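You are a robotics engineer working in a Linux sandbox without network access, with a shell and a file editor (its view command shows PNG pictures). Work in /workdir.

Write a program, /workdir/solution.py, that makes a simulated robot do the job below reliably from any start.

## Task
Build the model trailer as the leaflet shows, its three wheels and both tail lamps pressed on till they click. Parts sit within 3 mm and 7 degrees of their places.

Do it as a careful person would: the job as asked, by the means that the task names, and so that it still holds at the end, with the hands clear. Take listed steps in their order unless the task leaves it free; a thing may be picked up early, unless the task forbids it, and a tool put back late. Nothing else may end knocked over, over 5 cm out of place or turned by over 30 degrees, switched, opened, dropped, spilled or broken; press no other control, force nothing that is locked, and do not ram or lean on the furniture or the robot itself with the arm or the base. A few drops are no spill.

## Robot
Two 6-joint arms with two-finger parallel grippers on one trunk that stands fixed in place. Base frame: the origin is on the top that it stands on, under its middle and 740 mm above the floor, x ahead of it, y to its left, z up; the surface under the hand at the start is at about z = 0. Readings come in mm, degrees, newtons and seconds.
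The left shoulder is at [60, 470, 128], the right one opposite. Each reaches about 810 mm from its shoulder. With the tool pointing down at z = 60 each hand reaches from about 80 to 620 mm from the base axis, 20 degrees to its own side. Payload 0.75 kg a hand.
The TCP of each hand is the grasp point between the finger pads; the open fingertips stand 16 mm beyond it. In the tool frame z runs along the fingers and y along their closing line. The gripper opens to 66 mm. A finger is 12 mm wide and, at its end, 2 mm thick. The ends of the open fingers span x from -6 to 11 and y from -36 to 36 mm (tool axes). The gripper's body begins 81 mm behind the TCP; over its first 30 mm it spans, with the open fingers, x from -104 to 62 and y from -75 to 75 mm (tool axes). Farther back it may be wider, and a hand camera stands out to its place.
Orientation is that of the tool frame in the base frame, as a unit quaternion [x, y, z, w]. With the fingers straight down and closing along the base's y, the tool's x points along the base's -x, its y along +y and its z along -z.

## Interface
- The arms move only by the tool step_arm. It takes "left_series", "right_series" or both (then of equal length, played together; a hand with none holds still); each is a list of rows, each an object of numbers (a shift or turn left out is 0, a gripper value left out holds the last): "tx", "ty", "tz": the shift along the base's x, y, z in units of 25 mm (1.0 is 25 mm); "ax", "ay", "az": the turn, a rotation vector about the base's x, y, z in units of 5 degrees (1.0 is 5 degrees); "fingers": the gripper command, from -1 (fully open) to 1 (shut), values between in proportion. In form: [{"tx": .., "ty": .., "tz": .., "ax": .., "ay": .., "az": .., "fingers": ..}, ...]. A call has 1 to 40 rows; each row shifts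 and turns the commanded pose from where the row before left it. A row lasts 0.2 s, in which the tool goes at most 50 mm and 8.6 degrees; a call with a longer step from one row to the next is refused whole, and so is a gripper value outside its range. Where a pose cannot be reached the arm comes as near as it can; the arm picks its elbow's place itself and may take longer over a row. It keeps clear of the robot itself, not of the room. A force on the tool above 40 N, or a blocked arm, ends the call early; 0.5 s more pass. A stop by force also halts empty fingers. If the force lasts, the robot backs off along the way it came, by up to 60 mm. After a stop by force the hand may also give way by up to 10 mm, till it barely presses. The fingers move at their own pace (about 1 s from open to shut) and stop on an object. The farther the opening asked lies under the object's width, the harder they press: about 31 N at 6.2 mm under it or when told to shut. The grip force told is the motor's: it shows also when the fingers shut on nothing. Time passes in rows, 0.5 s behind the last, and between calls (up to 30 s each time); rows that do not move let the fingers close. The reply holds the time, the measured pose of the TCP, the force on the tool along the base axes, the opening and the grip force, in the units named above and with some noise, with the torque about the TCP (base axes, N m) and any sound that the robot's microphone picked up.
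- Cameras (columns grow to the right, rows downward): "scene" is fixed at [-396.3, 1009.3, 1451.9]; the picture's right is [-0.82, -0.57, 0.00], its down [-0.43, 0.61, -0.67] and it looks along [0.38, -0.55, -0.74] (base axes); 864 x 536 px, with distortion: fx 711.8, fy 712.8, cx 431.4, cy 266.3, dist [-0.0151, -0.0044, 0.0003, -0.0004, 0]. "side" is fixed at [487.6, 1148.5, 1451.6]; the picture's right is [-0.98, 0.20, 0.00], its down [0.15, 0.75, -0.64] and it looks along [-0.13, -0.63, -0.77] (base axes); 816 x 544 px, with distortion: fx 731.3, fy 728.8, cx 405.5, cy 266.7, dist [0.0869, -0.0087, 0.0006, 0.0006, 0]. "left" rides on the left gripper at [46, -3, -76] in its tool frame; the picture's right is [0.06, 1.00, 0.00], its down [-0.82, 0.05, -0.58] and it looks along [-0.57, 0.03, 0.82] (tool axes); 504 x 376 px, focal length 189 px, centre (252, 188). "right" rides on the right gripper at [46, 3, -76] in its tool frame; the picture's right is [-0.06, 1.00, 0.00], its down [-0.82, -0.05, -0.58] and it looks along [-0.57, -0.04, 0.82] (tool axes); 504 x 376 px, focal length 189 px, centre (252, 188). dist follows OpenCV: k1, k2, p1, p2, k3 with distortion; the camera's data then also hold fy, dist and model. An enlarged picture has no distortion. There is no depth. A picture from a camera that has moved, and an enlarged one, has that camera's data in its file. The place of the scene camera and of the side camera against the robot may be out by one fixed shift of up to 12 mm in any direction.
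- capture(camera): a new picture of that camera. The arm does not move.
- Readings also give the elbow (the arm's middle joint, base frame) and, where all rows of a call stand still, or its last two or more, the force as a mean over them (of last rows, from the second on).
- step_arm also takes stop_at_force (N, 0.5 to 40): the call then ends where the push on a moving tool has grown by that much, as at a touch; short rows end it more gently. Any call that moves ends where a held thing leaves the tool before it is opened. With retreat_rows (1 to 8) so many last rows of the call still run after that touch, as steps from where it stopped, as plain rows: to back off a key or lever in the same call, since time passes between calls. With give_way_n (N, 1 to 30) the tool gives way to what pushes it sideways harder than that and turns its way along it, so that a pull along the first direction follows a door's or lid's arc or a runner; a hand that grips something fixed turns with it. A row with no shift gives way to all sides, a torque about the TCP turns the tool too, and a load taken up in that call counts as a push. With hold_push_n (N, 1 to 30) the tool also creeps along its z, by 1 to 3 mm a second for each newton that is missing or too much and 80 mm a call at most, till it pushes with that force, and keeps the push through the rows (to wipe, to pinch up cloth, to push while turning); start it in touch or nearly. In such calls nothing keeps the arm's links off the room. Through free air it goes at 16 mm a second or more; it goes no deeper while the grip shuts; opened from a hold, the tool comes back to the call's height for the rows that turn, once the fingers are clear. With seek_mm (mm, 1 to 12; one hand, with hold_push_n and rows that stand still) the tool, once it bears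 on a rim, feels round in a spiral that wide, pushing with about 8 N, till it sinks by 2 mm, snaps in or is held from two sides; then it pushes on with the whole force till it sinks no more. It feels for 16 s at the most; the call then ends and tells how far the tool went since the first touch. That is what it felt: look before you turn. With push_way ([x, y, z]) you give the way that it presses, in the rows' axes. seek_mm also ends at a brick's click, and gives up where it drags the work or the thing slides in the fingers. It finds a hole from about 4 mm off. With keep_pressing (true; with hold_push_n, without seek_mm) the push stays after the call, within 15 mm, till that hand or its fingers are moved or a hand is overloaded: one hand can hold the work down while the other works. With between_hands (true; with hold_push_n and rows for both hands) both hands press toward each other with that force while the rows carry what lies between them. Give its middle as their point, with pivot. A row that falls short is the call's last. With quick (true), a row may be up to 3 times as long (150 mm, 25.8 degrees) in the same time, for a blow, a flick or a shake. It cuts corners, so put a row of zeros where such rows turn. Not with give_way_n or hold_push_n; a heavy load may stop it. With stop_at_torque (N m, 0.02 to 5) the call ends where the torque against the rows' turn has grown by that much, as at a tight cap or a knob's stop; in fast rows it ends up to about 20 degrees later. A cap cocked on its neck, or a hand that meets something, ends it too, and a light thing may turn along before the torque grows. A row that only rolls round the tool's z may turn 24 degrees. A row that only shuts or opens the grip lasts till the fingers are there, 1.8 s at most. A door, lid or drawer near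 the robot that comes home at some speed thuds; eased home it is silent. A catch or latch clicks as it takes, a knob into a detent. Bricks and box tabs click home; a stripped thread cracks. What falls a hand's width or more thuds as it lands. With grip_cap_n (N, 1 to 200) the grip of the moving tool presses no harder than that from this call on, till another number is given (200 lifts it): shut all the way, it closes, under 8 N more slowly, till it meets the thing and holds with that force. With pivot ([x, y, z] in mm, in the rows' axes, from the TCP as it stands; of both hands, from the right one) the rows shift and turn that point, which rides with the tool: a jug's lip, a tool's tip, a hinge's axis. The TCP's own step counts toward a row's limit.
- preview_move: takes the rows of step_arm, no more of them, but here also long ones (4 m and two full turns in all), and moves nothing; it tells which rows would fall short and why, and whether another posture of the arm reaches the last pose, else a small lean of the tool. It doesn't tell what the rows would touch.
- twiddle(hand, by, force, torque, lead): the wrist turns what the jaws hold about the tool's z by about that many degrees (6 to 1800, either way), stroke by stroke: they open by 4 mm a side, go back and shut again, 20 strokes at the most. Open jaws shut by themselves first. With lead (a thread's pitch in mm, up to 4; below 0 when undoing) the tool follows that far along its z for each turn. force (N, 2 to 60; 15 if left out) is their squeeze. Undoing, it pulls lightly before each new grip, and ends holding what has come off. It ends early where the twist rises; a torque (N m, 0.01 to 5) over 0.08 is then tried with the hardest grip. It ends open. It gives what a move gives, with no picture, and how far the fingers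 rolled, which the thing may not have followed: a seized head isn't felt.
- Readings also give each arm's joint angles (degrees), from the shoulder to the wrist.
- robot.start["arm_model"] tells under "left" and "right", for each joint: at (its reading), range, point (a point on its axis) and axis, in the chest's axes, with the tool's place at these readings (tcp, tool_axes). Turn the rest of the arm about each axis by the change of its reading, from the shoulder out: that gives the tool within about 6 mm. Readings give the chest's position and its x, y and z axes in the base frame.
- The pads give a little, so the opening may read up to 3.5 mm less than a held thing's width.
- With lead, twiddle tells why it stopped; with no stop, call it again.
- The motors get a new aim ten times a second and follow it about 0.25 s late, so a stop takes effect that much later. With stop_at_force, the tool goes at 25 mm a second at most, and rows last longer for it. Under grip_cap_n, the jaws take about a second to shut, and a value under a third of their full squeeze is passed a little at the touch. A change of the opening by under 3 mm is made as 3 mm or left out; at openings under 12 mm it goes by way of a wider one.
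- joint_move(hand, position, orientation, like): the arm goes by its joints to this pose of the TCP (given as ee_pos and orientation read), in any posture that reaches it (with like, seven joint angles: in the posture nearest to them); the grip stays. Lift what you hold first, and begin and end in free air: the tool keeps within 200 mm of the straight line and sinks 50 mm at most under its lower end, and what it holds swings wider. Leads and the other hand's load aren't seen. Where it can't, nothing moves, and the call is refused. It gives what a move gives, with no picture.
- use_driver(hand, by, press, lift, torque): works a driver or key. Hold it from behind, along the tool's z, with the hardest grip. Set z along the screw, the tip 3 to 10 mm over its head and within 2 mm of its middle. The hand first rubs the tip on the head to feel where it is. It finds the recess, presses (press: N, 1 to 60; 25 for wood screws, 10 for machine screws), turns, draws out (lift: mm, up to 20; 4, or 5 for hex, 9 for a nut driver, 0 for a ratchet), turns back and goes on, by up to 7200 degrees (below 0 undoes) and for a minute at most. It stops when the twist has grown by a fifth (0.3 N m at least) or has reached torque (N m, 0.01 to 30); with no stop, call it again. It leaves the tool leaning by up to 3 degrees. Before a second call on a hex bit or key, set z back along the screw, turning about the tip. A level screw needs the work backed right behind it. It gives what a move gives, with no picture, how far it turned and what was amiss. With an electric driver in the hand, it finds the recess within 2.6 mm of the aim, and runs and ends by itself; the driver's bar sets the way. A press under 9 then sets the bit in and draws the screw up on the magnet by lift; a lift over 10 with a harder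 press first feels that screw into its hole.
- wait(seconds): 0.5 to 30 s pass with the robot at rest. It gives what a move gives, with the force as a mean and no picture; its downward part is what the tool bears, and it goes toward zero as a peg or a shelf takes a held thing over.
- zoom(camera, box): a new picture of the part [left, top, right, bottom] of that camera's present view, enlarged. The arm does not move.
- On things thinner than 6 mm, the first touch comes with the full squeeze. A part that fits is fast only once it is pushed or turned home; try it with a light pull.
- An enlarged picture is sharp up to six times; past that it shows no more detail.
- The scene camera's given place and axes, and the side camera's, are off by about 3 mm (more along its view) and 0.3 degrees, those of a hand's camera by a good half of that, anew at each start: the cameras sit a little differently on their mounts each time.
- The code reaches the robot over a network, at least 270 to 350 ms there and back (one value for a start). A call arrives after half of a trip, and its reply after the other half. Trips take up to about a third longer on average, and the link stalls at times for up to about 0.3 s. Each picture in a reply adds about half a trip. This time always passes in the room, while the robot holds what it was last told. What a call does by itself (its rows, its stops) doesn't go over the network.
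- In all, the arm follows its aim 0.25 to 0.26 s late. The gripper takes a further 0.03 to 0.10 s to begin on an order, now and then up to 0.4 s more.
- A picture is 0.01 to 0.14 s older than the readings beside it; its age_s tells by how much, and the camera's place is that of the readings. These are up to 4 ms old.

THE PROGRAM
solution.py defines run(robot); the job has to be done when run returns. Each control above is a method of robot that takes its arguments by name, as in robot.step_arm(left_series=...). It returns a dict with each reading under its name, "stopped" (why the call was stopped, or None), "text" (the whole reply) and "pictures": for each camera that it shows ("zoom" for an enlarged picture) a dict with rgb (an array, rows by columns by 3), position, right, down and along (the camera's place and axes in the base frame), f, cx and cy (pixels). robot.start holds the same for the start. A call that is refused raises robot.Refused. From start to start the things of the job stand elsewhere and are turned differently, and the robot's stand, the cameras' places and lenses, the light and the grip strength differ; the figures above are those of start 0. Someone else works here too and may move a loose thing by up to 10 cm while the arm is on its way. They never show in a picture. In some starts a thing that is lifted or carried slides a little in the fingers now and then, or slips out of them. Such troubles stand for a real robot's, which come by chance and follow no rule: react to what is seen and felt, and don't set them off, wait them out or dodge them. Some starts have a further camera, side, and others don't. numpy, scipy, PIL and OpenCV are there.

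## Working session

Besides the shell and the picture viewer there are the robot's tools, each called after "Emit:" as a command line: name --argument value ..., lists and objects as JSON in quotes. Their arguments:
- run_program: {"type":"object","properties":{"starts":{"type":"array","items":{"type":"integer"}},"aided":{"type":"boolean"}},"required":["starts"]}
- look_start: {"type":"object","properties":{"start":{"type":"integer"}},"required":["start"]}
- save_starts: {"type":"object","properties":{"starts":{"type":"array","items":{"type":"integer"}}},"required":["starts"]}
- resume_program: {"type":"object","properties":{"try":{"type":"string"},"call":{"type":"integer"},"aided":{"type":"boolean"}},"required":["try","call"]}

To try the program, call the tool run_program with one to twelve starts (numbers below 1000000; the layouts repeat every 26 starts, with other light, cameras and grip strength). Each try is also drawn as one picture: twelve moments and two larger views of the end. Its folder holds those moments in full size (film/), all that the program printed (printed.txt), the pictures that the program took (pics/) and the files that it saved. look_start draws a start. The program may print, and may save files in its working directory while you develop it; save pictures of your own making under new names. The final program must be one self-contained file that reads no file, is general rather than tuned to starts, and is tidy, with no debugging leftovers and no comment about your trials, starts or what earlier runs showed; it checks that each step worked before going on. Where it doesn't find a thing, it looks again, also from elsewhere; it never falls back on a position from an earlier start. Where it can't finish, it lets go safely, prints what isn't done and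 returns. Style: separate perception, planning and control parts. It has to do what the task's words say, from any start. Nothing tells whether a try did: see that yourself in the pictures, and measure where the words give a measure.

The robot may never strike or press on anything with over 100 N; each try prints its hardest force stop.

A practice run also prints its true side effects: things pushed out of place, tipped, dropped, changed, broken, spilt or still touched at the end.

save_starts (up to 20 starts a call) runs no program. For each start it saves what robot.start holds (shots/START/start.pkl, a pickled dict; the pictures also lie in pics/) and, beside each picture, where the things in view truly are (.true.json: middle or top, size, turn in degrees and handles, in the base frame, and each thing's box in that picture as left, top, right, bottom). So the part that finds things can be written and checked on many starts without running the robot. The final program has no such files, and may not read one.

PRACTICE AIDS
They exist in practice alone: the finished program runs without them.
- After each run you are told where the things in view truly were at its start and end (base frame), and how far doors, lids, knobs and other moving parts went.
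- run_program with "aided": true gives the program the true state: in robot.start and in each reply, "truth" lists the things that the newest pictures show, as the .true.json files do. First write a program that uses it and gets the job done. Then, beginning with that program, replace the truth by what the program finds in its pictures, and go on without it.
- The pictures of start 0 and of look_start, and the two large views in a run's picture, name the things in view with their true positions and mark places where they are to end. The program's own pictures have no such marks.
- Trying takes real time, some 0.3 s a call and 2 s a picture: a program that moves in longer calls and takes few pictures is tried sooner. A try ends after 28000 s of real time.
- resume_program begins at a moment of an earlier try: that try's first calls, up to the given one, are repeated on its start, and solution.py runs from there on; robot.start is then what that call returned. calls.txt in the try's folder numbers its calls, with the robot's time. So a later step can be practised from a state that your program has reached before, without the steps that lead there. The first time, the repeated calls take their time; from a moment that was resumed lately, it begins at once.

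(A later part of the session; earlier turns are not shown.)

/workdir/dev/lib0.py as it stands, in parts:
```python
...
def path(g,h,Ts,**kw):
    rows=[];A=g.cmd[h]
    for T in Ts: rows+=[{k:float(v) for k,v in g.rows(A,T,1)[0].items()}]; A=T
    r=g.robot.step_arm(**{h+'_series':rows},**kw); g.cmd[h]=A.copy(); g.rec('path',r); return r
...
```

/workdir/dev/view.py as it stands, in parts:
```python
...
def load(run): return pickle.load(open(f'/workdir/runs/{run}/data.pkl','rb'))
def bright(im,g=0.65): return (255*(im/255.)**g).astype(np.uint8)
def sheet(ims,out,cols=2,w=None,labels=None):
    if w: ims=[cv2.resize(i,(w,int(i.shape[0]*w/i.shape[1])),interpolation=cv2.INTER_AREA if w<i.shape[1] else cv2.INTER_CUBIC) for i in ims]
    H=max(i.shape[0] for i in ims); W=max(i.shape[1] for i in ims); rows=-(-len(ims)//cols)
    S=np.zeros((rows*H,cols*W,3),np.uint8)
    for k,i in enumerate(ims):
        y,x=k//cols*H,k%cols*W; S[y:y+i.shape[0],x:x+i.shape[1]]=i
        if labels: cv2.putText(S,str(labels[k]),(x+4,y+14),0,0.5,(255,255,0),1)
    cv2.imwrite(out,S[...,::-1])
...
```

```bash
cd /workdir && cat src/40_control.py src/42_routes.py src/60_job.py dev/hooks.py dev/dv.py dev/show.py /tmp/x1.py
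```

```text
# =============================================================================
# Control: moving soft arms with friction to where they should be
# =============================================================================

OPEN = 66.
SOFTNESS = np.array([0.3, 0.17, 0.15, 0.8, 0.7, 2.])
FRICTION = np.array([0.28, 0.27, 0.33, 0.15, 0.12, 0.42])
FRICTION_PER_LOAD = 0.07


class Trouble(Exception):
    """A step did not work out as it should."""


class Rig:
    """The link to the robot; every reply brings both arms up to date."""

    def __init__(self, robot):
        self.robot = robot
        self.left, self.right = self.arms = Arm(self, "left", 1), Arm(self, "right", -1)
        self.left.other, self.right.other = self.right, self.left
        self.clicks = 0

    def call(self, tool, **arguments):
        try:
            reply = getattr(self.robot, tool)(**arguments)
        except self.robot.Refused as refusal:
            raise Trouble(f"{tool} was refused: {refusal}") from refusal
        if "left_ee_pos" in reply:
            for arm in self.arms:
                arm.note(reply)
        self.clicks += "click" in reply["text"].lower()
        return reply


class Arm:
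    """One arm. q holds the joint angles as read and aim those last commanded; poses are true ones,
    as far as the calibration knows the errors of the readings."""

    def __init__(self, rig, name, side):
        self.rig, self.name, self.side = rig, name, side
        self.other = None
        self.shoulder = np.array([60., 470. * side, 128.])
        self.note(rig.robot.start)
        self.aim = self.q
        self.trim = np.zeros((2, 6))
        self.lens = View(rig.robot.start["pictures"][name])
        self.calibration = Calibration(self.shoulder, inv(chain(self.shoulder, self.q)[0]) @ self.lens.given)

    def note(self, reply):
        def reading(what):
            return np.array(reply[f"{self.name}_{what}"], float)

        read = pose(Rotation.from_quat(reading("orientation")).as_matrix(), reading("ee_pos"))
        self.q = joints_for(self.shoulder, read)
        self.gap = float(reading("finger_gap"))
        self.force = reading("contact_force")

    @property
    def tool(self):
        return self.calibration.tool(self.q)

    def joints(self, T):
        return self.calibration.joints(T)

    def command(self, q, way, force=np.zeros(3)):
        """The aim that brings the joints to q when they move this way (-1 to 1 each)."""
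        weight, push = joint_loads(self.shoulder, q, force)
        band = FRICTION + FRICTION_PER_LOAD * np.abs(weight - push)
        trim = self.trim[0] * (1 - way) / 2 + self.trim[1] * (1 + way) / 2
        return q + SOFTNESS * (push - weight) + way * band + trim

    def play(self, aims, gap=None, **options):
        """Takes the aim through these joint angles; tells why the robot stopped, if it did."""
        rows, reached = [], []
        last, before = self.aim, chain(self.shoulder, self.aim)[0]
        for aim in aims:
            step = difference(before, chain(self.shoulder, aim)[0])
            count = int(max(norm(step[:3]) / 45, norm(step[3:]) / 8)) + 1
            for q in np.linspace(last, aim, count + 1)[1:]:
                after = chain(self.shoulder, q)[0]
                step = difference(before, after) / np.repeat([25, 5], 3)
                rows.append(dict(zip(("tx", "ty", "tz", "ax", "ay", "az"), step.tolist())))
                reached.append(q)
                before = after
            last = aim
        if gap is not None:
            rows[0]["fingers"] = float(np.clip(1 - 2 * gap / OPEN, -1, 1))
        for k in range(0, len(rows), 40):
            stopped = self.rig.call("step_arm", **{f"{self.name}_series": rows[k:k + 40]}, **options)["stopped"]
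            if stopped:
                self.aim = self.command(self.q, np.zeros(6))
                return stopped
            self.aim = reached[k:k + 40][-1]
        return None

    def follow(self, path, gap=None, **options):
        """Moves through a list of joint angles."""
        ways = np.clip(np.diff([self.q] + list(path), axis=0) / 0.05, -1, 1)
        return self.play([self.command(q, way) for q, way in zip(path, ways)], gap, **options)

    def line(self, goal, step=10., gap=None, **options):
        """Moves the tool straight to a pose."""
        start = self.tool
        way = difference(start, goal)
        count = int(max(norm(way[:3]) / step, norm(way[3:]) / 6)) + 1
        shares = [min(0.5 / count, 1.5 / (norm(way) + 1e-6))] + list(np.arange(1, count + 1) / count)
        return self.follow([self.joints(nudged(start, way * share)) for share in shares], gap, **options)

    def set_aim(self, aim):
        T = chain(self.shoulder, aim)[0]
        self.rig.call("joint_move", hand=self.name, position=T[:3, 3].tolist(),
                      orientation=Rotation.from_matrix(T[:3, :3]).as_quat().tolist())
        self.aim = aim

    def inch(self, goal, learn=True):
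        """A small, exact step; the joints that move in it show how their friction is to be trimmed."""
        start, wanted = self.q, self.joints(goal)
        way = np.clip((wanted - start) / 0.03, -1, 1)
        self.set_aim(self.command(wanted, way))
        if learn:
            for row, sign in enumerate((-1, 1)):
                self.trim[row] += 0.4 * np.clip(wanted - self.q, -0.4, 0.4) * (way == sign)
        return difference(self.tool, goal)

    def settle(self, goal, mm=0.5, degrees=0.4, steps=8):
        """Inches the tool to a pose in free air."""
        for _ in range(steps):
            miss = self.inch(goal)
            if norm(miss[:3]) < mm and norm(miss[3:]) < degrees:
                return True
        return False

    def grip(self, gap):
        self.rig.call("step_arm", **{f"{self.name}_series": [{"fingers": float(np.clip(1 - 2 * gap / OPEN, -1, 1))}]})


# =============================================================================
# Planning: clear ways for the hands
# =============================================================================

DOWN = np.diag([-1., 1, -1, 1])
LOOSE_TOP = 60.


def room_shape():
    """What stands on the table besides the job: the trunk, the arms' bases and the leaflet's stand."""
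    s = Shape()
    s.drum(48, 0, 1000)
    for side in (1, -1):
        s.drum(75, 0, 170, shift(60, 470 * side))
        s.drum(110, 0, 25, shift(60, 470 * side))
    s.solid([unit((1, 0, -0.4)), Y, Z], [(475, FAR), (-280, 230), (0, 340)])
    return s


ROOM = room_shape()


def lattice(*ticks):
    return np.array(list(itertools.product(*ticks)), float)


HAND_POINTS = np.vstack([lattice((-25, 25), (-75, -40, 0, 40, 75), (-81, -111)),
                         lattice((-104, -65), (-30, 0, 30), (-85, -140)),
                         lattice((62,), (-15, 15), (-70, -111)),
                         lattice((-35, 35), (-35, 35), (-150, -190, -230))])


def finger_points(gap, backs=(0, 3, 7, 12, 18, 25, 33, 42, 52, 62)):
    corners = np.array([finger_corners(back) for back in backs])
    points = np.concatenate([corners + share * (corners[:, ::-1] - corners) for share in (0, 0.2, 0.4)])
    points = points.reshape(-1, 3) + Y * gap / 2
    return np.vstack([points, points * (1, -1, 1)])


def hand_points(gap):
    return np.vstack([HAND_POINTS, finger_points(gap, (0, 30, 60))[::3]])


def within_reach(arm, T, reach=594.):
    """T, drawn toward the shoulder as far as the arm's length asks."""
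    wrist = apply(T, -LINKS[5][:3, 3]) - arm.shoulder
    excess = norm(wrist[:2]) - np.sqrt(max(reach ** 2 - wrist[2] ** 2, 0))
    return shift(*-max(excess, 0) * unit(wrist[:2])) @ T


def elbow_room(arm, T, load=()):
    """How far the hand at T, with these points of its load, is from the room and the other hand."""
    points = apply(T, np.vstack([hand_points(arm.gap), *load]))
    others = apply(arm.other.tool, hand_points(arm.other.gap))
    return min(ROOM.clearance(points).min(), cdist(points, others).min() - 15)


def viewpoint(arm, target, bearing, slant, distance, roll=0., offset=20.):
    """The tool pose whose camera sees a target at offset degrees from the fingers' direction. It
    looks slant degrees off the vertical and bearing degrees off the line from the shoulder."""
    line = np.asarray(target, float) - arm.shoulder
    sight = rot_z(np.arctan2(line[1], line[0]) / RAD + bearing) @ rot_y(-slant) @ DOWN @ rot_z(roll)
    return shift(*target) @ sight @ shift(z=-distance) @ rot_y(offset) @ shift(*-arm.calibration.mount[:3, 3])


def route(arm, goal, floor, load=()):
    """Joint angles that lead to a pose: up till everything is above floor, across, and down."""
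    points = np.vstack([hand_points(OPEN), *load])

    def raised(T, height):
        return within_reach(arm, shift(z=max(0, height - apply(T, points)[:, 2].min())) @ T)

    def rise(T, height):
        lift = raised(T, height)[2, 3] - T[2, 3]
        return [arm.joints(within_reach(arm, shift(z=z) @ T)) for z in np.linspace(0, lift, int(lift / 20 + 1.99))[1:]]

    def sweep(a, b, height):
        count = int((np.abs(b - a) / (4, 4, 5, 7, 7, 7)).max()) + 1
        path = []
        for q in np.linspace(a, b, count + 1)[1:]:
            higher = arm.joints(raised(arm.calibration.tool(q), height - 3))
            path.append(q + wrap(higher - q))
        return path

    best = None
    for height, tuck in ((0, 0), (0, 25), (50, 0), (50, 25), (50, 45), (120, 45)):
        up = [arm.q] + rise(arm.tool, floor + height)
        down = rise(goal, floor + height)[::-1] + [arm.joints(goal)]
        middle = (up[-1] + down[0]) / 2 + np.array([0, -0.8, 1, 0, -0.2, 0]) * tuck
        across = sweep(up[-1], middle, floor + height) + sweep(middle, down[0], floor + height)
        room = [elbow_room(arm, arm.calibration.tool(q), load) for q in [up[-1]] + across]
        if best is None or min(room) > best[0]:
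            best = min(room), up[1:] + across + down[1:]
        if min(room) >= min(15, room[0], room[-1]) - 1:
            break
    return best[1]


# =============================================================================
# The job
# =============================================================================

WORK_SPOT = np.array([290., 0., DECK])
# Views of the chassis (bearing, slant, distance, roll) that work all joints of an arm.
CALIBRATION_VIEWS = [(0, 50, 420, 0), (0, 25, 250, 0), (0, 15, 250, 90), (0, 5, 250, 155),
                     (35, 45, 290, 0), (-35, 45, 290, 0), (0, 15, 250, -90)]


class Builder:
    def __init__(self, robot):
        self.rig = Rig(robot)
        self.trailer = Shape().add(CHASSIS)
        self.chassis = None
        self.loose = []

    def go(self, arm, goal, gap=None, load=(), floor=115.):
        stopped = arm.follow(route(arm, goal, floor, load), gap)
        if stopped:
            raise Trouble(f"the {arm.name} arm stopped: {stopped}")

    def park(self, arm):
        self.go(arm, shift(300, 400 * arm.side, 220) @ DOWN)

    def chassis_points(self):
        return apply(self.chassis, CHASSIS.surface()[::20])

    def measure_fingers(self, arm):
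        views = []
        for gap in (OPEN, 20.):
            arm.grip(gap)
            views.append((look(arm, apply(arm.tool, finger_points(OPEN, (0, 10)))), gap))
        arm.grip(OPEN)
        return arm.calibration.fit_fingers(views)

    def sight_chassis(self, arm):
        """Fits of the chassis from the calibration views of one arm."""
        sightings = []
        for bearing, slant, distance, roll in CALIBRATION_VIEWS:
            middle = WORK_SPOT if self.chassis is None else apply(self.chassis, (-30, 0, DECK))
            goal = within_reach(arm, viewpoint(arm, middle, bearing * arm.side, slant, distance, roll * arm.side))
            if leeway(arm.joints(goal)) < 0 or elbow_room(arm, goal) < 25:
                continue
            self.go(arm, goal, OPEN)
            loose = certainty(20, 5)
            if self.chassis is None:
                view = look(arm, middle + grid(220, 110))
                fit = search_chassis(self.trailer, view, middle, 160, range(0, 360, 4), loose)
            else:
                view = look(arm, self.chassis_points())
                fit = fit_shape(self.trailer, self.chassis, [view], loose, 6)
                if fit.support < 0.75:
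                    centre = apply(self.chassis, -57 * X)
                    fit = search_chassis(self.trailer, view, centre, 130, yaw_of(self.chassis) + np.arange(-45, 46, 3), loose)
            fit = fit_shape(self.trailer, fit.T, [view], loose, 1.5)
            trace("sight", arm.name, fit.support, fit.count, view=view, items=[(self.trailer, fit.T)])
            if fit.support > 0.72 and fit.count > 100:
                sightings.append((arm.calibration, view, fit))
                self.chassis = calibrate(sightings, level(fit.T))[0]
        return sightings

    def calibrate_arms(self):
        for _ in range(3):
            sightings = []
            for arm in self.rig.arms:
                self.park(arm.other)
                self.park(arm)
                ok = self.measure_fingers(arm)
                trace("fingers", ok, arm.calibration.camera_shift)
                sightings += self.sight_chassis(arm)
            self.chassis, misfits = calibrate(sightings, self.chassis)
            trace("calibrated", misfits, self.chassis[:2, 3], yaw_of(self.chassis), *[a.calibration.errors for a in self.rig.arms])
            if misfits.max() < 8:
                return


# development hooks: appended to the sources for practice runs only
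import os as _os, pickle as _pickle, time as _time, traceback as _tb
np.set_printoptions(precision=2,suppress=True,linewidth=220)
_S=dict(n=0,t=0.,pic=0,t0=_time.time(),truth={},k=0)
def _fmt(a):
    if isinstance(a,(float,np.floating)): return f'{a:.2f}'
    return str(a)
def trace(*a,view=None,items=(),views=(),dump=None):
    tag=''
    vs=([view] if view is not None else [])+list(views)
    if vs or dump is not None:
        _os.makedirs('ov',exist_ok=True); _S['k']+=1; tag=f" [ov{_S['k']}]"
    if vs:
        ims=[]
        for v in vs:
            im=(255*(v.rgb/255.)**0.65).astype(np.uint8)
            for shape,T in items:
                o=Outline(shape,T,v,[(s,U,0.) for s,U in items if U is not T])
                if len(o.places)==0: continue
                o.measure(T,4); e,t=o.match(T,1.0)
                for p,w in zip(o.origin,t): cv2.circle(im,(int(p[0]*16),int(p[1]*16)),12,(0,255,0) if w>0.5 else (255,0,0),-1,cv2.LINE_AA,4)
            ims.append(cv2.resize(im,(504,376)))
        cv2.imwrite(f"ov/{_S['k']}.jpg",np.hstack(ims)[...,::-1])
    if vs or dump is not None:
        _pickle.dump(dict(a=[_fmt(x) for x in a],views=[(v.pic,v.T,[(U,g) for s,U,g in v.screens[:6]]) for v in vs],poses=[T for s,T in items],dump=dump),open(f"ov/{_S['k']}.pkl",'wb'))
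    open('out.txt','a').write(f"#{_S['n']} {_S['t']:.0f}s "+' '.join(_fmt(x) for x in a)+tag+'\n')
_call=Rig.call
def _logged(self,tool,**kw):
    _S['n']+=1
    try: r=_call(self,tool,**kw)
    except Trouble as e: trace('REFUSED',e); raise
    _S['t']=r.get('time',_S['t'])
    for t in r.get('truth') or []: _S['truth'].setdefault(t['name'],{})[_S['n']]=_S['truth'].get(t['name'],{}).get(_S['n'],[])+[t]
    for p in (r.get('pictures') or {}).values():
        _S['pic']+=1; _os.makedirs('raw',exist_ok=True); p['pic']=_S['pic']
        q=dict(p); q['rgb']=cv2.imencode('.png',np.asarray(p['rgb']))[1]; q['truth']=r.get('truth'); _pickle.dump(q,open(f"raw/{_S['pic']}.pkl",'wb'))
    extra=[l for l in r['text'].split('\n') if not l.startswith(('time','left_','right_','chest','taken','truth','left joints','right joints','stopped in','stops so'))]
    if (extra or r['stopped']) and tool not in('zoom','capture'): trace('TEXT',r['stopped'],' | '.join(extra)[:400])
    if 'left_ee_pos' in r:
        with open('log.pkl','ab') as f: _pickle.dump((_S['n'],tool,kw,{k:v for k,v in r.items() if k not in('pictures','truth','text')}),f)
    return r
Rig.call=_logged
_vinit=View.__init__
def _vi(self,p): _vinit(self,p); self.pic=p.get('pic')
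View.__init__=_vi
def snap(b,point,half=110,cam='side',name='snap'):
    v=View(b.rig.robot.start['pictures'][cam]) if cam in b.rig.robot.start.get('pictures',{}) else _S['fixed'][cam]
    c=v.project(point); h=half*v.f/norm(v.T[:3,3]-point)
    r=b.rig.call('zoom',camera=cam,box=[c[0]-1.34*h,c[1]-h,c[0]+1.34*h,c[1]+h]); trace(name,view=View(r['pictures']['zoom']))
import os
os.environ['OMP_NUM_THREADS']=os.environ['OPENBLAS_NUM_THREADS']='1'
import sys,glob,pickle,time; sys.path.insert(0,'/workdir/dev')
for _f in sorted(glob.glob('/workdir/src/*.py')): exec(compile(open(_f).read(),_f,'exec'))
from view import load,bright,sheet
np.set_printoptions(precision=2,suppress=True,linewidth=200)
def draw(view,items,scale=1,screens=(),im=None):
    if im is None:
        im=bright(view.rgb).copy()
        if scale!=1: im=cv2.resize(im,None,fx=scale,fy=scale,interpolation=cv2.INTER_CUBIC)
    for shape,T in items:
        o=Outline(shape,T,view,[s for s in screens if s[0] is not shape])
        if len(o.places)==0: continue
        o.measure(T,4); e,t=o.match(T,1.0)
        for p,w in zip((o.origin+0.5)*scale-0.5,t):
            cv2.circle(im,(int(p[0]*16),int(p[1]*16)),16,(0,255,0) if w>0.5 else (255,0,0),-1,cv2.LINE_AA,4)
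    return im
def readpose(r,h): return pose(Rotation.from_quat(r[h+'_orientation']).as_matrix(),r[h+'_ee_pos'])
def truth_chassis(truth):
    t=[t for t in truth if 'chassis' in t['name']][0]
    return shift(*t['centre'][:2])@rot_z(t['yaw'])@shift(57)
def bundle(build,g,free,obs,rounds=(2.,1.2,0.8,0.5,0.35,0.3,0.3),prior=certainty(20,5),psig=1.):
    """obs: list of [T,views,screens]; refines parameters g[free] and the poses"""
    g=dict(g)
    for mm in rounds:
        S=build(g); D=[]
        for k in free:
            for e in(1e-3,-1e-3):
                S2=build({**g,k:g[k]+e})
                if S2.edges.shape==S.edges.shape: break
            D.append(((S2.edges[:,:3]-S.edges[:,:3])/e,(S2.edges[:,12]-S.edges[:,12])/e))
        DP=np.array([d[0] for d in D]); DR=np.array([d[1] for d in D])
        H=np.eye(len(free))/psig**2; b=np.zeros(len(free))
        for ob in obs:
            pr=ob[3] if len(ob)>3 else prior
            f=fit_shape(S,ob[0],ob[1],pr,0.6,ob[2],anchor=ob[4] if len(ob)>4 else None); T=ob[0]=f.T
            A=np.zeros((6+len(free),)*2); a=np.zeros(6+len(free)); A[:6,:6]=pr
            if len(ob)>4: a[:6]=pr@difference(T,ob[4])
            for o in f.outlines:
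                sc=o.view.f/np.median((apply(T,o.places)-o.view.T[:3,3])@o.view.T[:3,2]); sp=max(0.7,mm*0.6*sc)
                o.measure(T,2.2*sp+1); e,t=o.match(T,sp); J=o.slopes(T); pl=J[:,:3]@T[:3,:3]
                Jp=((DP[:,o.rows]+DR[:,o.rows,None]*o.out)*pl).sum(2).T
                J=np.hstack([J,Jp]); W=J.T*(t*o.weights/(2*sp)**2); A+=W@J; a+=W@e
            K=np.linalg.solve(A[:6,:6],np.c_[A[:6,6:],a[:6]])
            H+=A[6:,6:]-A[6:,:6]@K[:,:-1]; b+=a[6:]-A[6:,:6]@K[:,-1]
        d=np.linalg.solve(H,b)
        for k,x in zip(free,d): g[k]+=x
    sd=np.sqrt(np.diag(np.linalg.inv(H)))
    print(', '.join(f'{k}={g[k]:.2f}'+('?' if s>0.15 else '') for k,s in zip(free,sd)))
    return g
def log(run):
    L=[]
    with open(f'/workdir/runs/{run}/log.pkl','rb') as f:
        while True:
            try: L.append(pickle.load(f))
            except EOFError: return L
def raw(run,n):
    p=pickle.load(open(f'/workdir/runs/{run}/raw/{n}.pkl','rb')); p['rgb']=cv2.imdecode(p['rgb'],1); return p
def ov(run,k):
    d=pickle.load(open(f'/workdir/runs/{run}/ov/{k}.pkl','rb')); V=[]
    for n,T,scr in d['views']:
        p=raw(run,n); v=View(p).moved(T,[(s,U,g) for s,(U,g) in zip([FINGERS[1],FINGERS[-1],HAND]*2,scr)]); v.truth=p['truth']; V.append(v)
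    return V,d['poses'],d
def trace(*a,**k): pass
SH={'left':np.array([60,470,128.]),'right':np.array([60,-470,128.])}
import sys,os,glob,cv2,numpy as np
sys.path.insert(0,'/workdir/dev'); from view import sheet
if os.path.exists('/tmp/v.png'): os.remove('/tmp/v.png')
ims=[];L=[]
for a in sys.argv[1:]:
    r,n=a.split(':'); a,b=r.split('_'); d=f'/workdir/runs/{int(a):03d}_start{b}'
    d=glob.glob(d)[0] if glob.glob(d) else glob.glob(f'/workdir/runs/{int(a):03d}_*')[0]
    for k in n.split(','):
        ks=range(int(k.split('-')[0]),int(k.split('-')[-1])+1)
        for k in ks:
            im=cv2.imread(f'{d}/ov/{k}.jpg')
            if im is None: continue
            for x in range(0,im.shape[1],504): ims.append(im[:,x:x+504,::-1]); L.append(f'{r}:{k}')
n=len(ims); cols=n if n<=3 else 2 if n==4 else 3 if n<=9 else 4
sheet(ims,'/tmp/v.png',cols,w=None if cols<4 else 420,labels=L)
def run(robot):
    b=Builder(robot); b.calibrate_arms(); rng=np.random.default_rng(0)
    for arm in b.rig.arms[::-1]:
        for k,(x,y) in enumerate(((190,280),(400,290),(300,430))):
            g=shift(x,y*arm.side,0)@DOWN@shift(z=-340)@rot_y(14)@shift(*-arm.calibration.mount[:3,3])
            b.go(arm,g); v=look(arm,apply(arm.tool@arm.calibration.mount,[(-60,-95,100),(60,-10,100)])); trace('survey',arm.name,arm.joints(g),difference(arm.tool,g),view=v)
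        b.park(arm)
    arm=b.rig.left
    g0=shift(250,0,130)@rot_z(-60)@rot_y(-10)@DOWN
    for k in range(8):
        g=nudged(g0,rng.uniform(-1,1,6)*[3,3,3,1,1,1])
        b.go(arm,shift(z=30)@g) if k==0 else arm.line(shift(z=30)@g)
        arm.line(shift(z=8)@g); trace('line',difference(arm.tool,shift(z=8)@g))
        for z in (6,4,2,2,2,2,-2):
            q=arm.q; m=arm.inch(shift(z=z)@g); trace('inch',z,m,'want',arm.joints(shift(z=z)@g)-q,'got',arm.q-q)
    trace('trim',arm.trim)
    b.park(arm)
```

View /workdir/start0/pics/000_side.png

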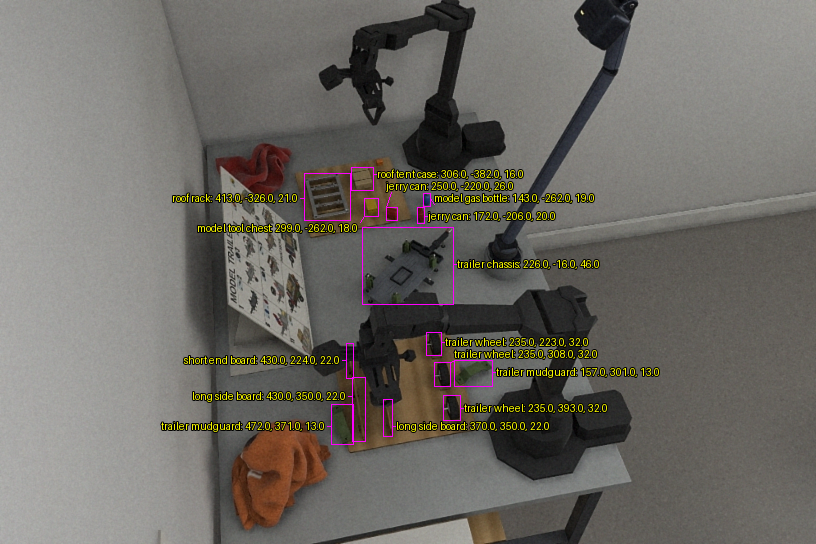

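```bash
cd /workdir && ls runs runs/*/ | head -120; ls pics; cat dev/view.py dev/truth.py; cat /tmp/t12.py
```

```text
runs:
002_start0
003_start0
004_start19
004_start3
004_start4
004_start8
005_start3
006_start3
007_start4
008_start15
008_start4
008_start7
009_start12
009_start14
009_start3

runs/002_start0/:
calls.txt
film
film.png
pics
printed.txt
solution.py
z_a.png
z_all.png
z_b.png
z_c.png
z_ch.png
z_d.png
z_l.png
z_r.png
z_sall.png
z_sch.png
z_sl.png
z_sr.png

runs/003_start0/:
calls.txt
film
film.png
pics
printed.txt
solution.py

runs/004_start19/:
calls.txt
data.pkl
film
film.png
pics
printed.txt
solution.py

runs/004_start3/:
calls.txt
data.pkl
film
film.png
pics
printed.txt
solution.py

runs/004_start4/:
calls.txt
data.pkl
film
film.png
pics
printed.txt
solution.py

runs/004_start8/:
calls.txt
data.pkl
film
film.png
pics
printed.txt
solution.py

runs/005_start3/:
calls.txt
data.pkl
film
film.png
pics
printed.txt
solution.py

runs/006_start3/:
calls.txt
data.pkl
film
film.png
pics
printed.txt
solution.py

runs/007_start4/:
calls.txt
data.pkl
film
film.png
out.txt
pics
printed.txt
solution.py

runs/008_start15/:
calls.txt
data.pkl
film
film.png
out.txt
pics
printed.txt
solution.py

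runs/008_start4/:
import sys,pickle,numpy as np,cv2
def load(run): return pickle.load(open(f'/workdir/runs/{run}/data.pkl','rb'))
def bright(im,g=0.65): return (255*(im/255.)**g).astype(np.uint8)
def sheet(ims,out,cols=2,w=None,labels=None):
    if w: ims=[cv2.resize(i,(w,int(i.shape[0]*w/i.shape[1])),interpolation=cv2.INTER_AREA if w<i.shape[1] else cv2.INTER_CUBIC) for i in ims]
    H=max(i.shape[0] for i in ims); W=max(i.shape[1] for i in ims); rows=-(-len(ims)//cols)
    S=np.zeros((rows*H,cols*W,3),np.uint8)
    for k,i in enumerate(ims):
        y,x=k//cols*H,k%cols*W; S[y:y+i.shape[0],x:x+i.shape[1]]=i
        if labels: cv2.putText(S,str(labels[k]),(x+4,y+14),0,0.5,(255,255,0),1)
    cv2.imwrite(out,S[...,::-1])
if __name__=='__main__':
    ims=[];L=[]
    for a in sys.argv[2:]:
        r,n=a.split(':'); P=load(r)[1]
        for k in n.split(','): ims.append(bright(P[k]['rgb'])); L.append(k)
    sheet(ims,'/tmp/v.png',int(sys.argv[1]),labels=L)
import json,glob
def truth(n):
    T={}
    for f in glob.glob(f'/workdir/shots/{n}/pics/*.true.json')+glob.glob(f'/workdir/shots/{n}/*.true.json'):
        j=json.load(open(f))
        for t in (j if isinstance(j,list) else j.get('things',[])): T[t['name'],tuple(t['centre'])]=t
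    return list(T.values())
exec(open('/workdir/dev/dv.py').read())
ims=[]
for run,k in (('009_start3',15),('009_start3',16),('009_start3',18),('009_start3',19),('009_start12',17),('009_start12',19)):
    v=ov(run,k)[0][0]; items=[]; t=time.time(); o=''
    for kind in KINDS:
        for place,lie in (outline_places if kind.plain else blob_places)(kind,v):
            s,f=identify(kind,v,place,lie)
            if s>0.4: o+=f" | {kind.name} {s:.2f}/{f.support:.2f} {apply(f.T,kind.middle).round(0)} up{f.T[2,:3].round(1)}"
            if s>0.6: items.append((kind.shape,f.T))
    print(run,k,f'{time.time()-t:.1f}s',o.replace('  ',' ').replace('. ',' '))
    ims.append(draw(v,items))
sheet(ims,'/tmp/v.png',3)
```

```bash
cd /workdir && ls runs/003_start0/pics runs/002_start0/pics runs/008_start7/ runs/008_start7/pics | head -100
```

```text
runs/002_start0/pics:
000_left.json
000_left.png
000_right.json
000_right.png
000_scene.json
000_scene.png
000_side.json
000_side.png
001_zoom.json
001_zoom.png
002_zoom.json
002_zoom.png
003_zoom.json
003_zoom.png
004_zoom.json
004_zoom.png
005_zoom.json
005_zoom.png
006_zoom.json
006_zoom.png
007_zoom.json
007_zoom.png
008_zoom.json
008_zoom.png
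010_zoom.json
010_zoom.png
011_zoom.json
011_zoom.png
012_zoom.json
012_zoom.png
013_zoom.json
013_zoom.png

runs/003_start0/pics:
000_left.json
000_left.png
000_right.json
000_right.png
000_scene.json
000_scene.png
000_side.json
000_side.png

runs/008_start7/:
calls.txt
data.pkl
film
film.png
pics
printed.txt
solution.py

runs/008_start7/pics:
000_left.json
000_left.png
000_right.json
000_right.png
000_scene.json
000_scene.png
000_side.json
000_side.png
002_zoom.json
002_zoom.png
004_zoom.json
004_zoom.png
007_zoom.json
007_zoom.png
010_zoom.json
010_zoom.png
012_zoom.json
012_zoom.png
015_zoom.json
015_zoom.png
017_zoom.json
017_zoom.png
020_zoom.json
020_zoom.png
022_zoom.json
022_zoom.png
025_zoom.json
025_zoom.png
027_zoom.json
027_zoom.png
030_zoom.json
030_zoom.png
033_zoom.json
033_zoom.png
036_zoom.json
036_zoom.png
038_zoom.json
038_zoom.png
041_zoom.json
041_zoom.png
043_zoom.json
043_zoom.png
046_zoom.json
046_zoom.png
048_zoom.json
048_zoom.png
```

View /workdir/runs/002_start0/z_all.png

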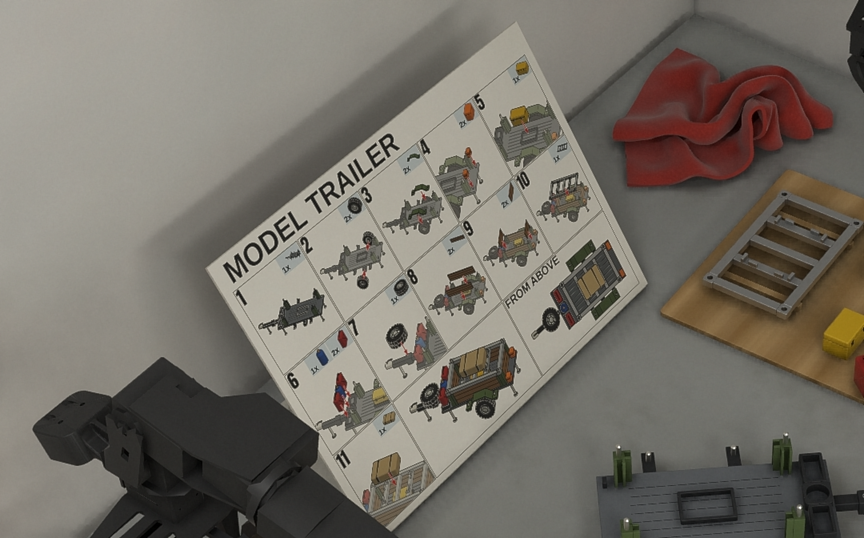

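View /workdir/runs/002_start0/z_sch.png

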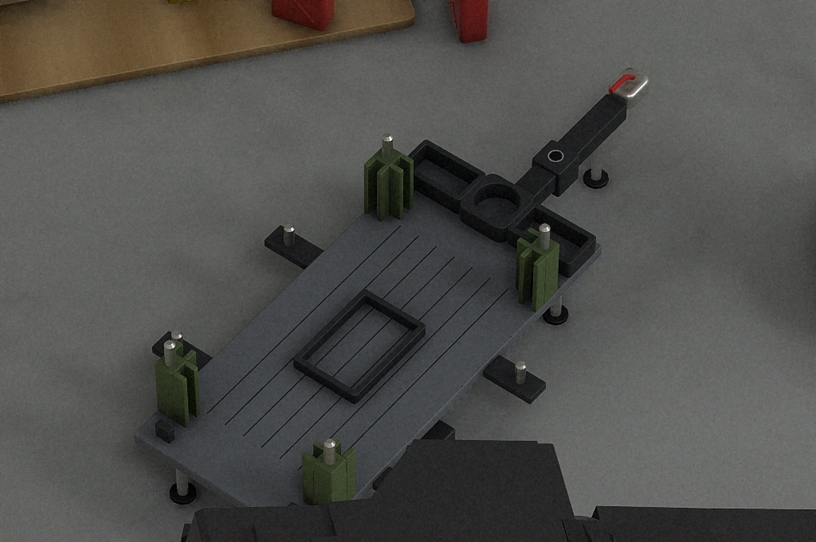

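```bash
cd /workdir && python - <<'E'
import sys; sys.path.insert(0,'dev')
from view import *
P=load('008_start4')[1]; print(list(P.keys()))
ks=list(P.keys())
sheet([bright(P[k]['rgb']) for k in ks][:20],'/tmp/v.png',5,w=360,labels=ks)
E
```

```text
['trailerwheel0', 'trailerwheel1', 'trailerwheel2', 'trailermudguard0', 'trailermudguard1', 'trailermudguard2', 'sideboard0', 'sideboard1', 'sideboard2', 'endboard0', 'endboard1', 'endboard2', 'leftC0', 'leftC1', 'leftC2', 'leftC3', 'leftC4', 'leftC5', 'leftC6', 'leftC7', 'leftS0', 'leftS1', 'leftS2', 'leftS3', 'leftS4', 'leftS5', 'leftS6', 'leftS7', 'leftS8', 'leftS9', 'leftS10', 'leftS11', 'leftS12', 'leftS13', 'leftS14', 'leftS15', 'leftF0', 'leftFz0', 'leftF1', 'leftFz1', 'leftF2', 'leftFz2', 'leftF3', 'leftFz3', 'jerrycan0', 'jerrycan1', 'jerrycan2', 'gasbottle0', 'gasbottle1', 'gasbottle2', 'toolchest0', 'toolchest1', 'toolchest2', 'tentcase0', 'tentcase1', 'tentcase2', 'roofrack0', 'roofrack1', 'roofrack2', 'lamp0', 'lamp1', 'lamp2', 'rightC0', 'rightC1', 'rightC2', 'rightC3', 'rightC4', 'rightC5', 'rightC6', 'rightC7', 'rightS0', 'rightS1', 'rightS2', 'rightS3', 'rightS4', 'rightS5', 'rightS6', 'rightS7', 'rightS8', 'rightS9', 'rightS10', 'rightS11', 'rightS12', 'rightS13', 'rightS14', 'rightS15', 'rightF0', 'rightFz0', 'rightF1', 'rightFz1', 'rightF2', 'rightFz2', 'rightF3', 'rightFz3']
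```

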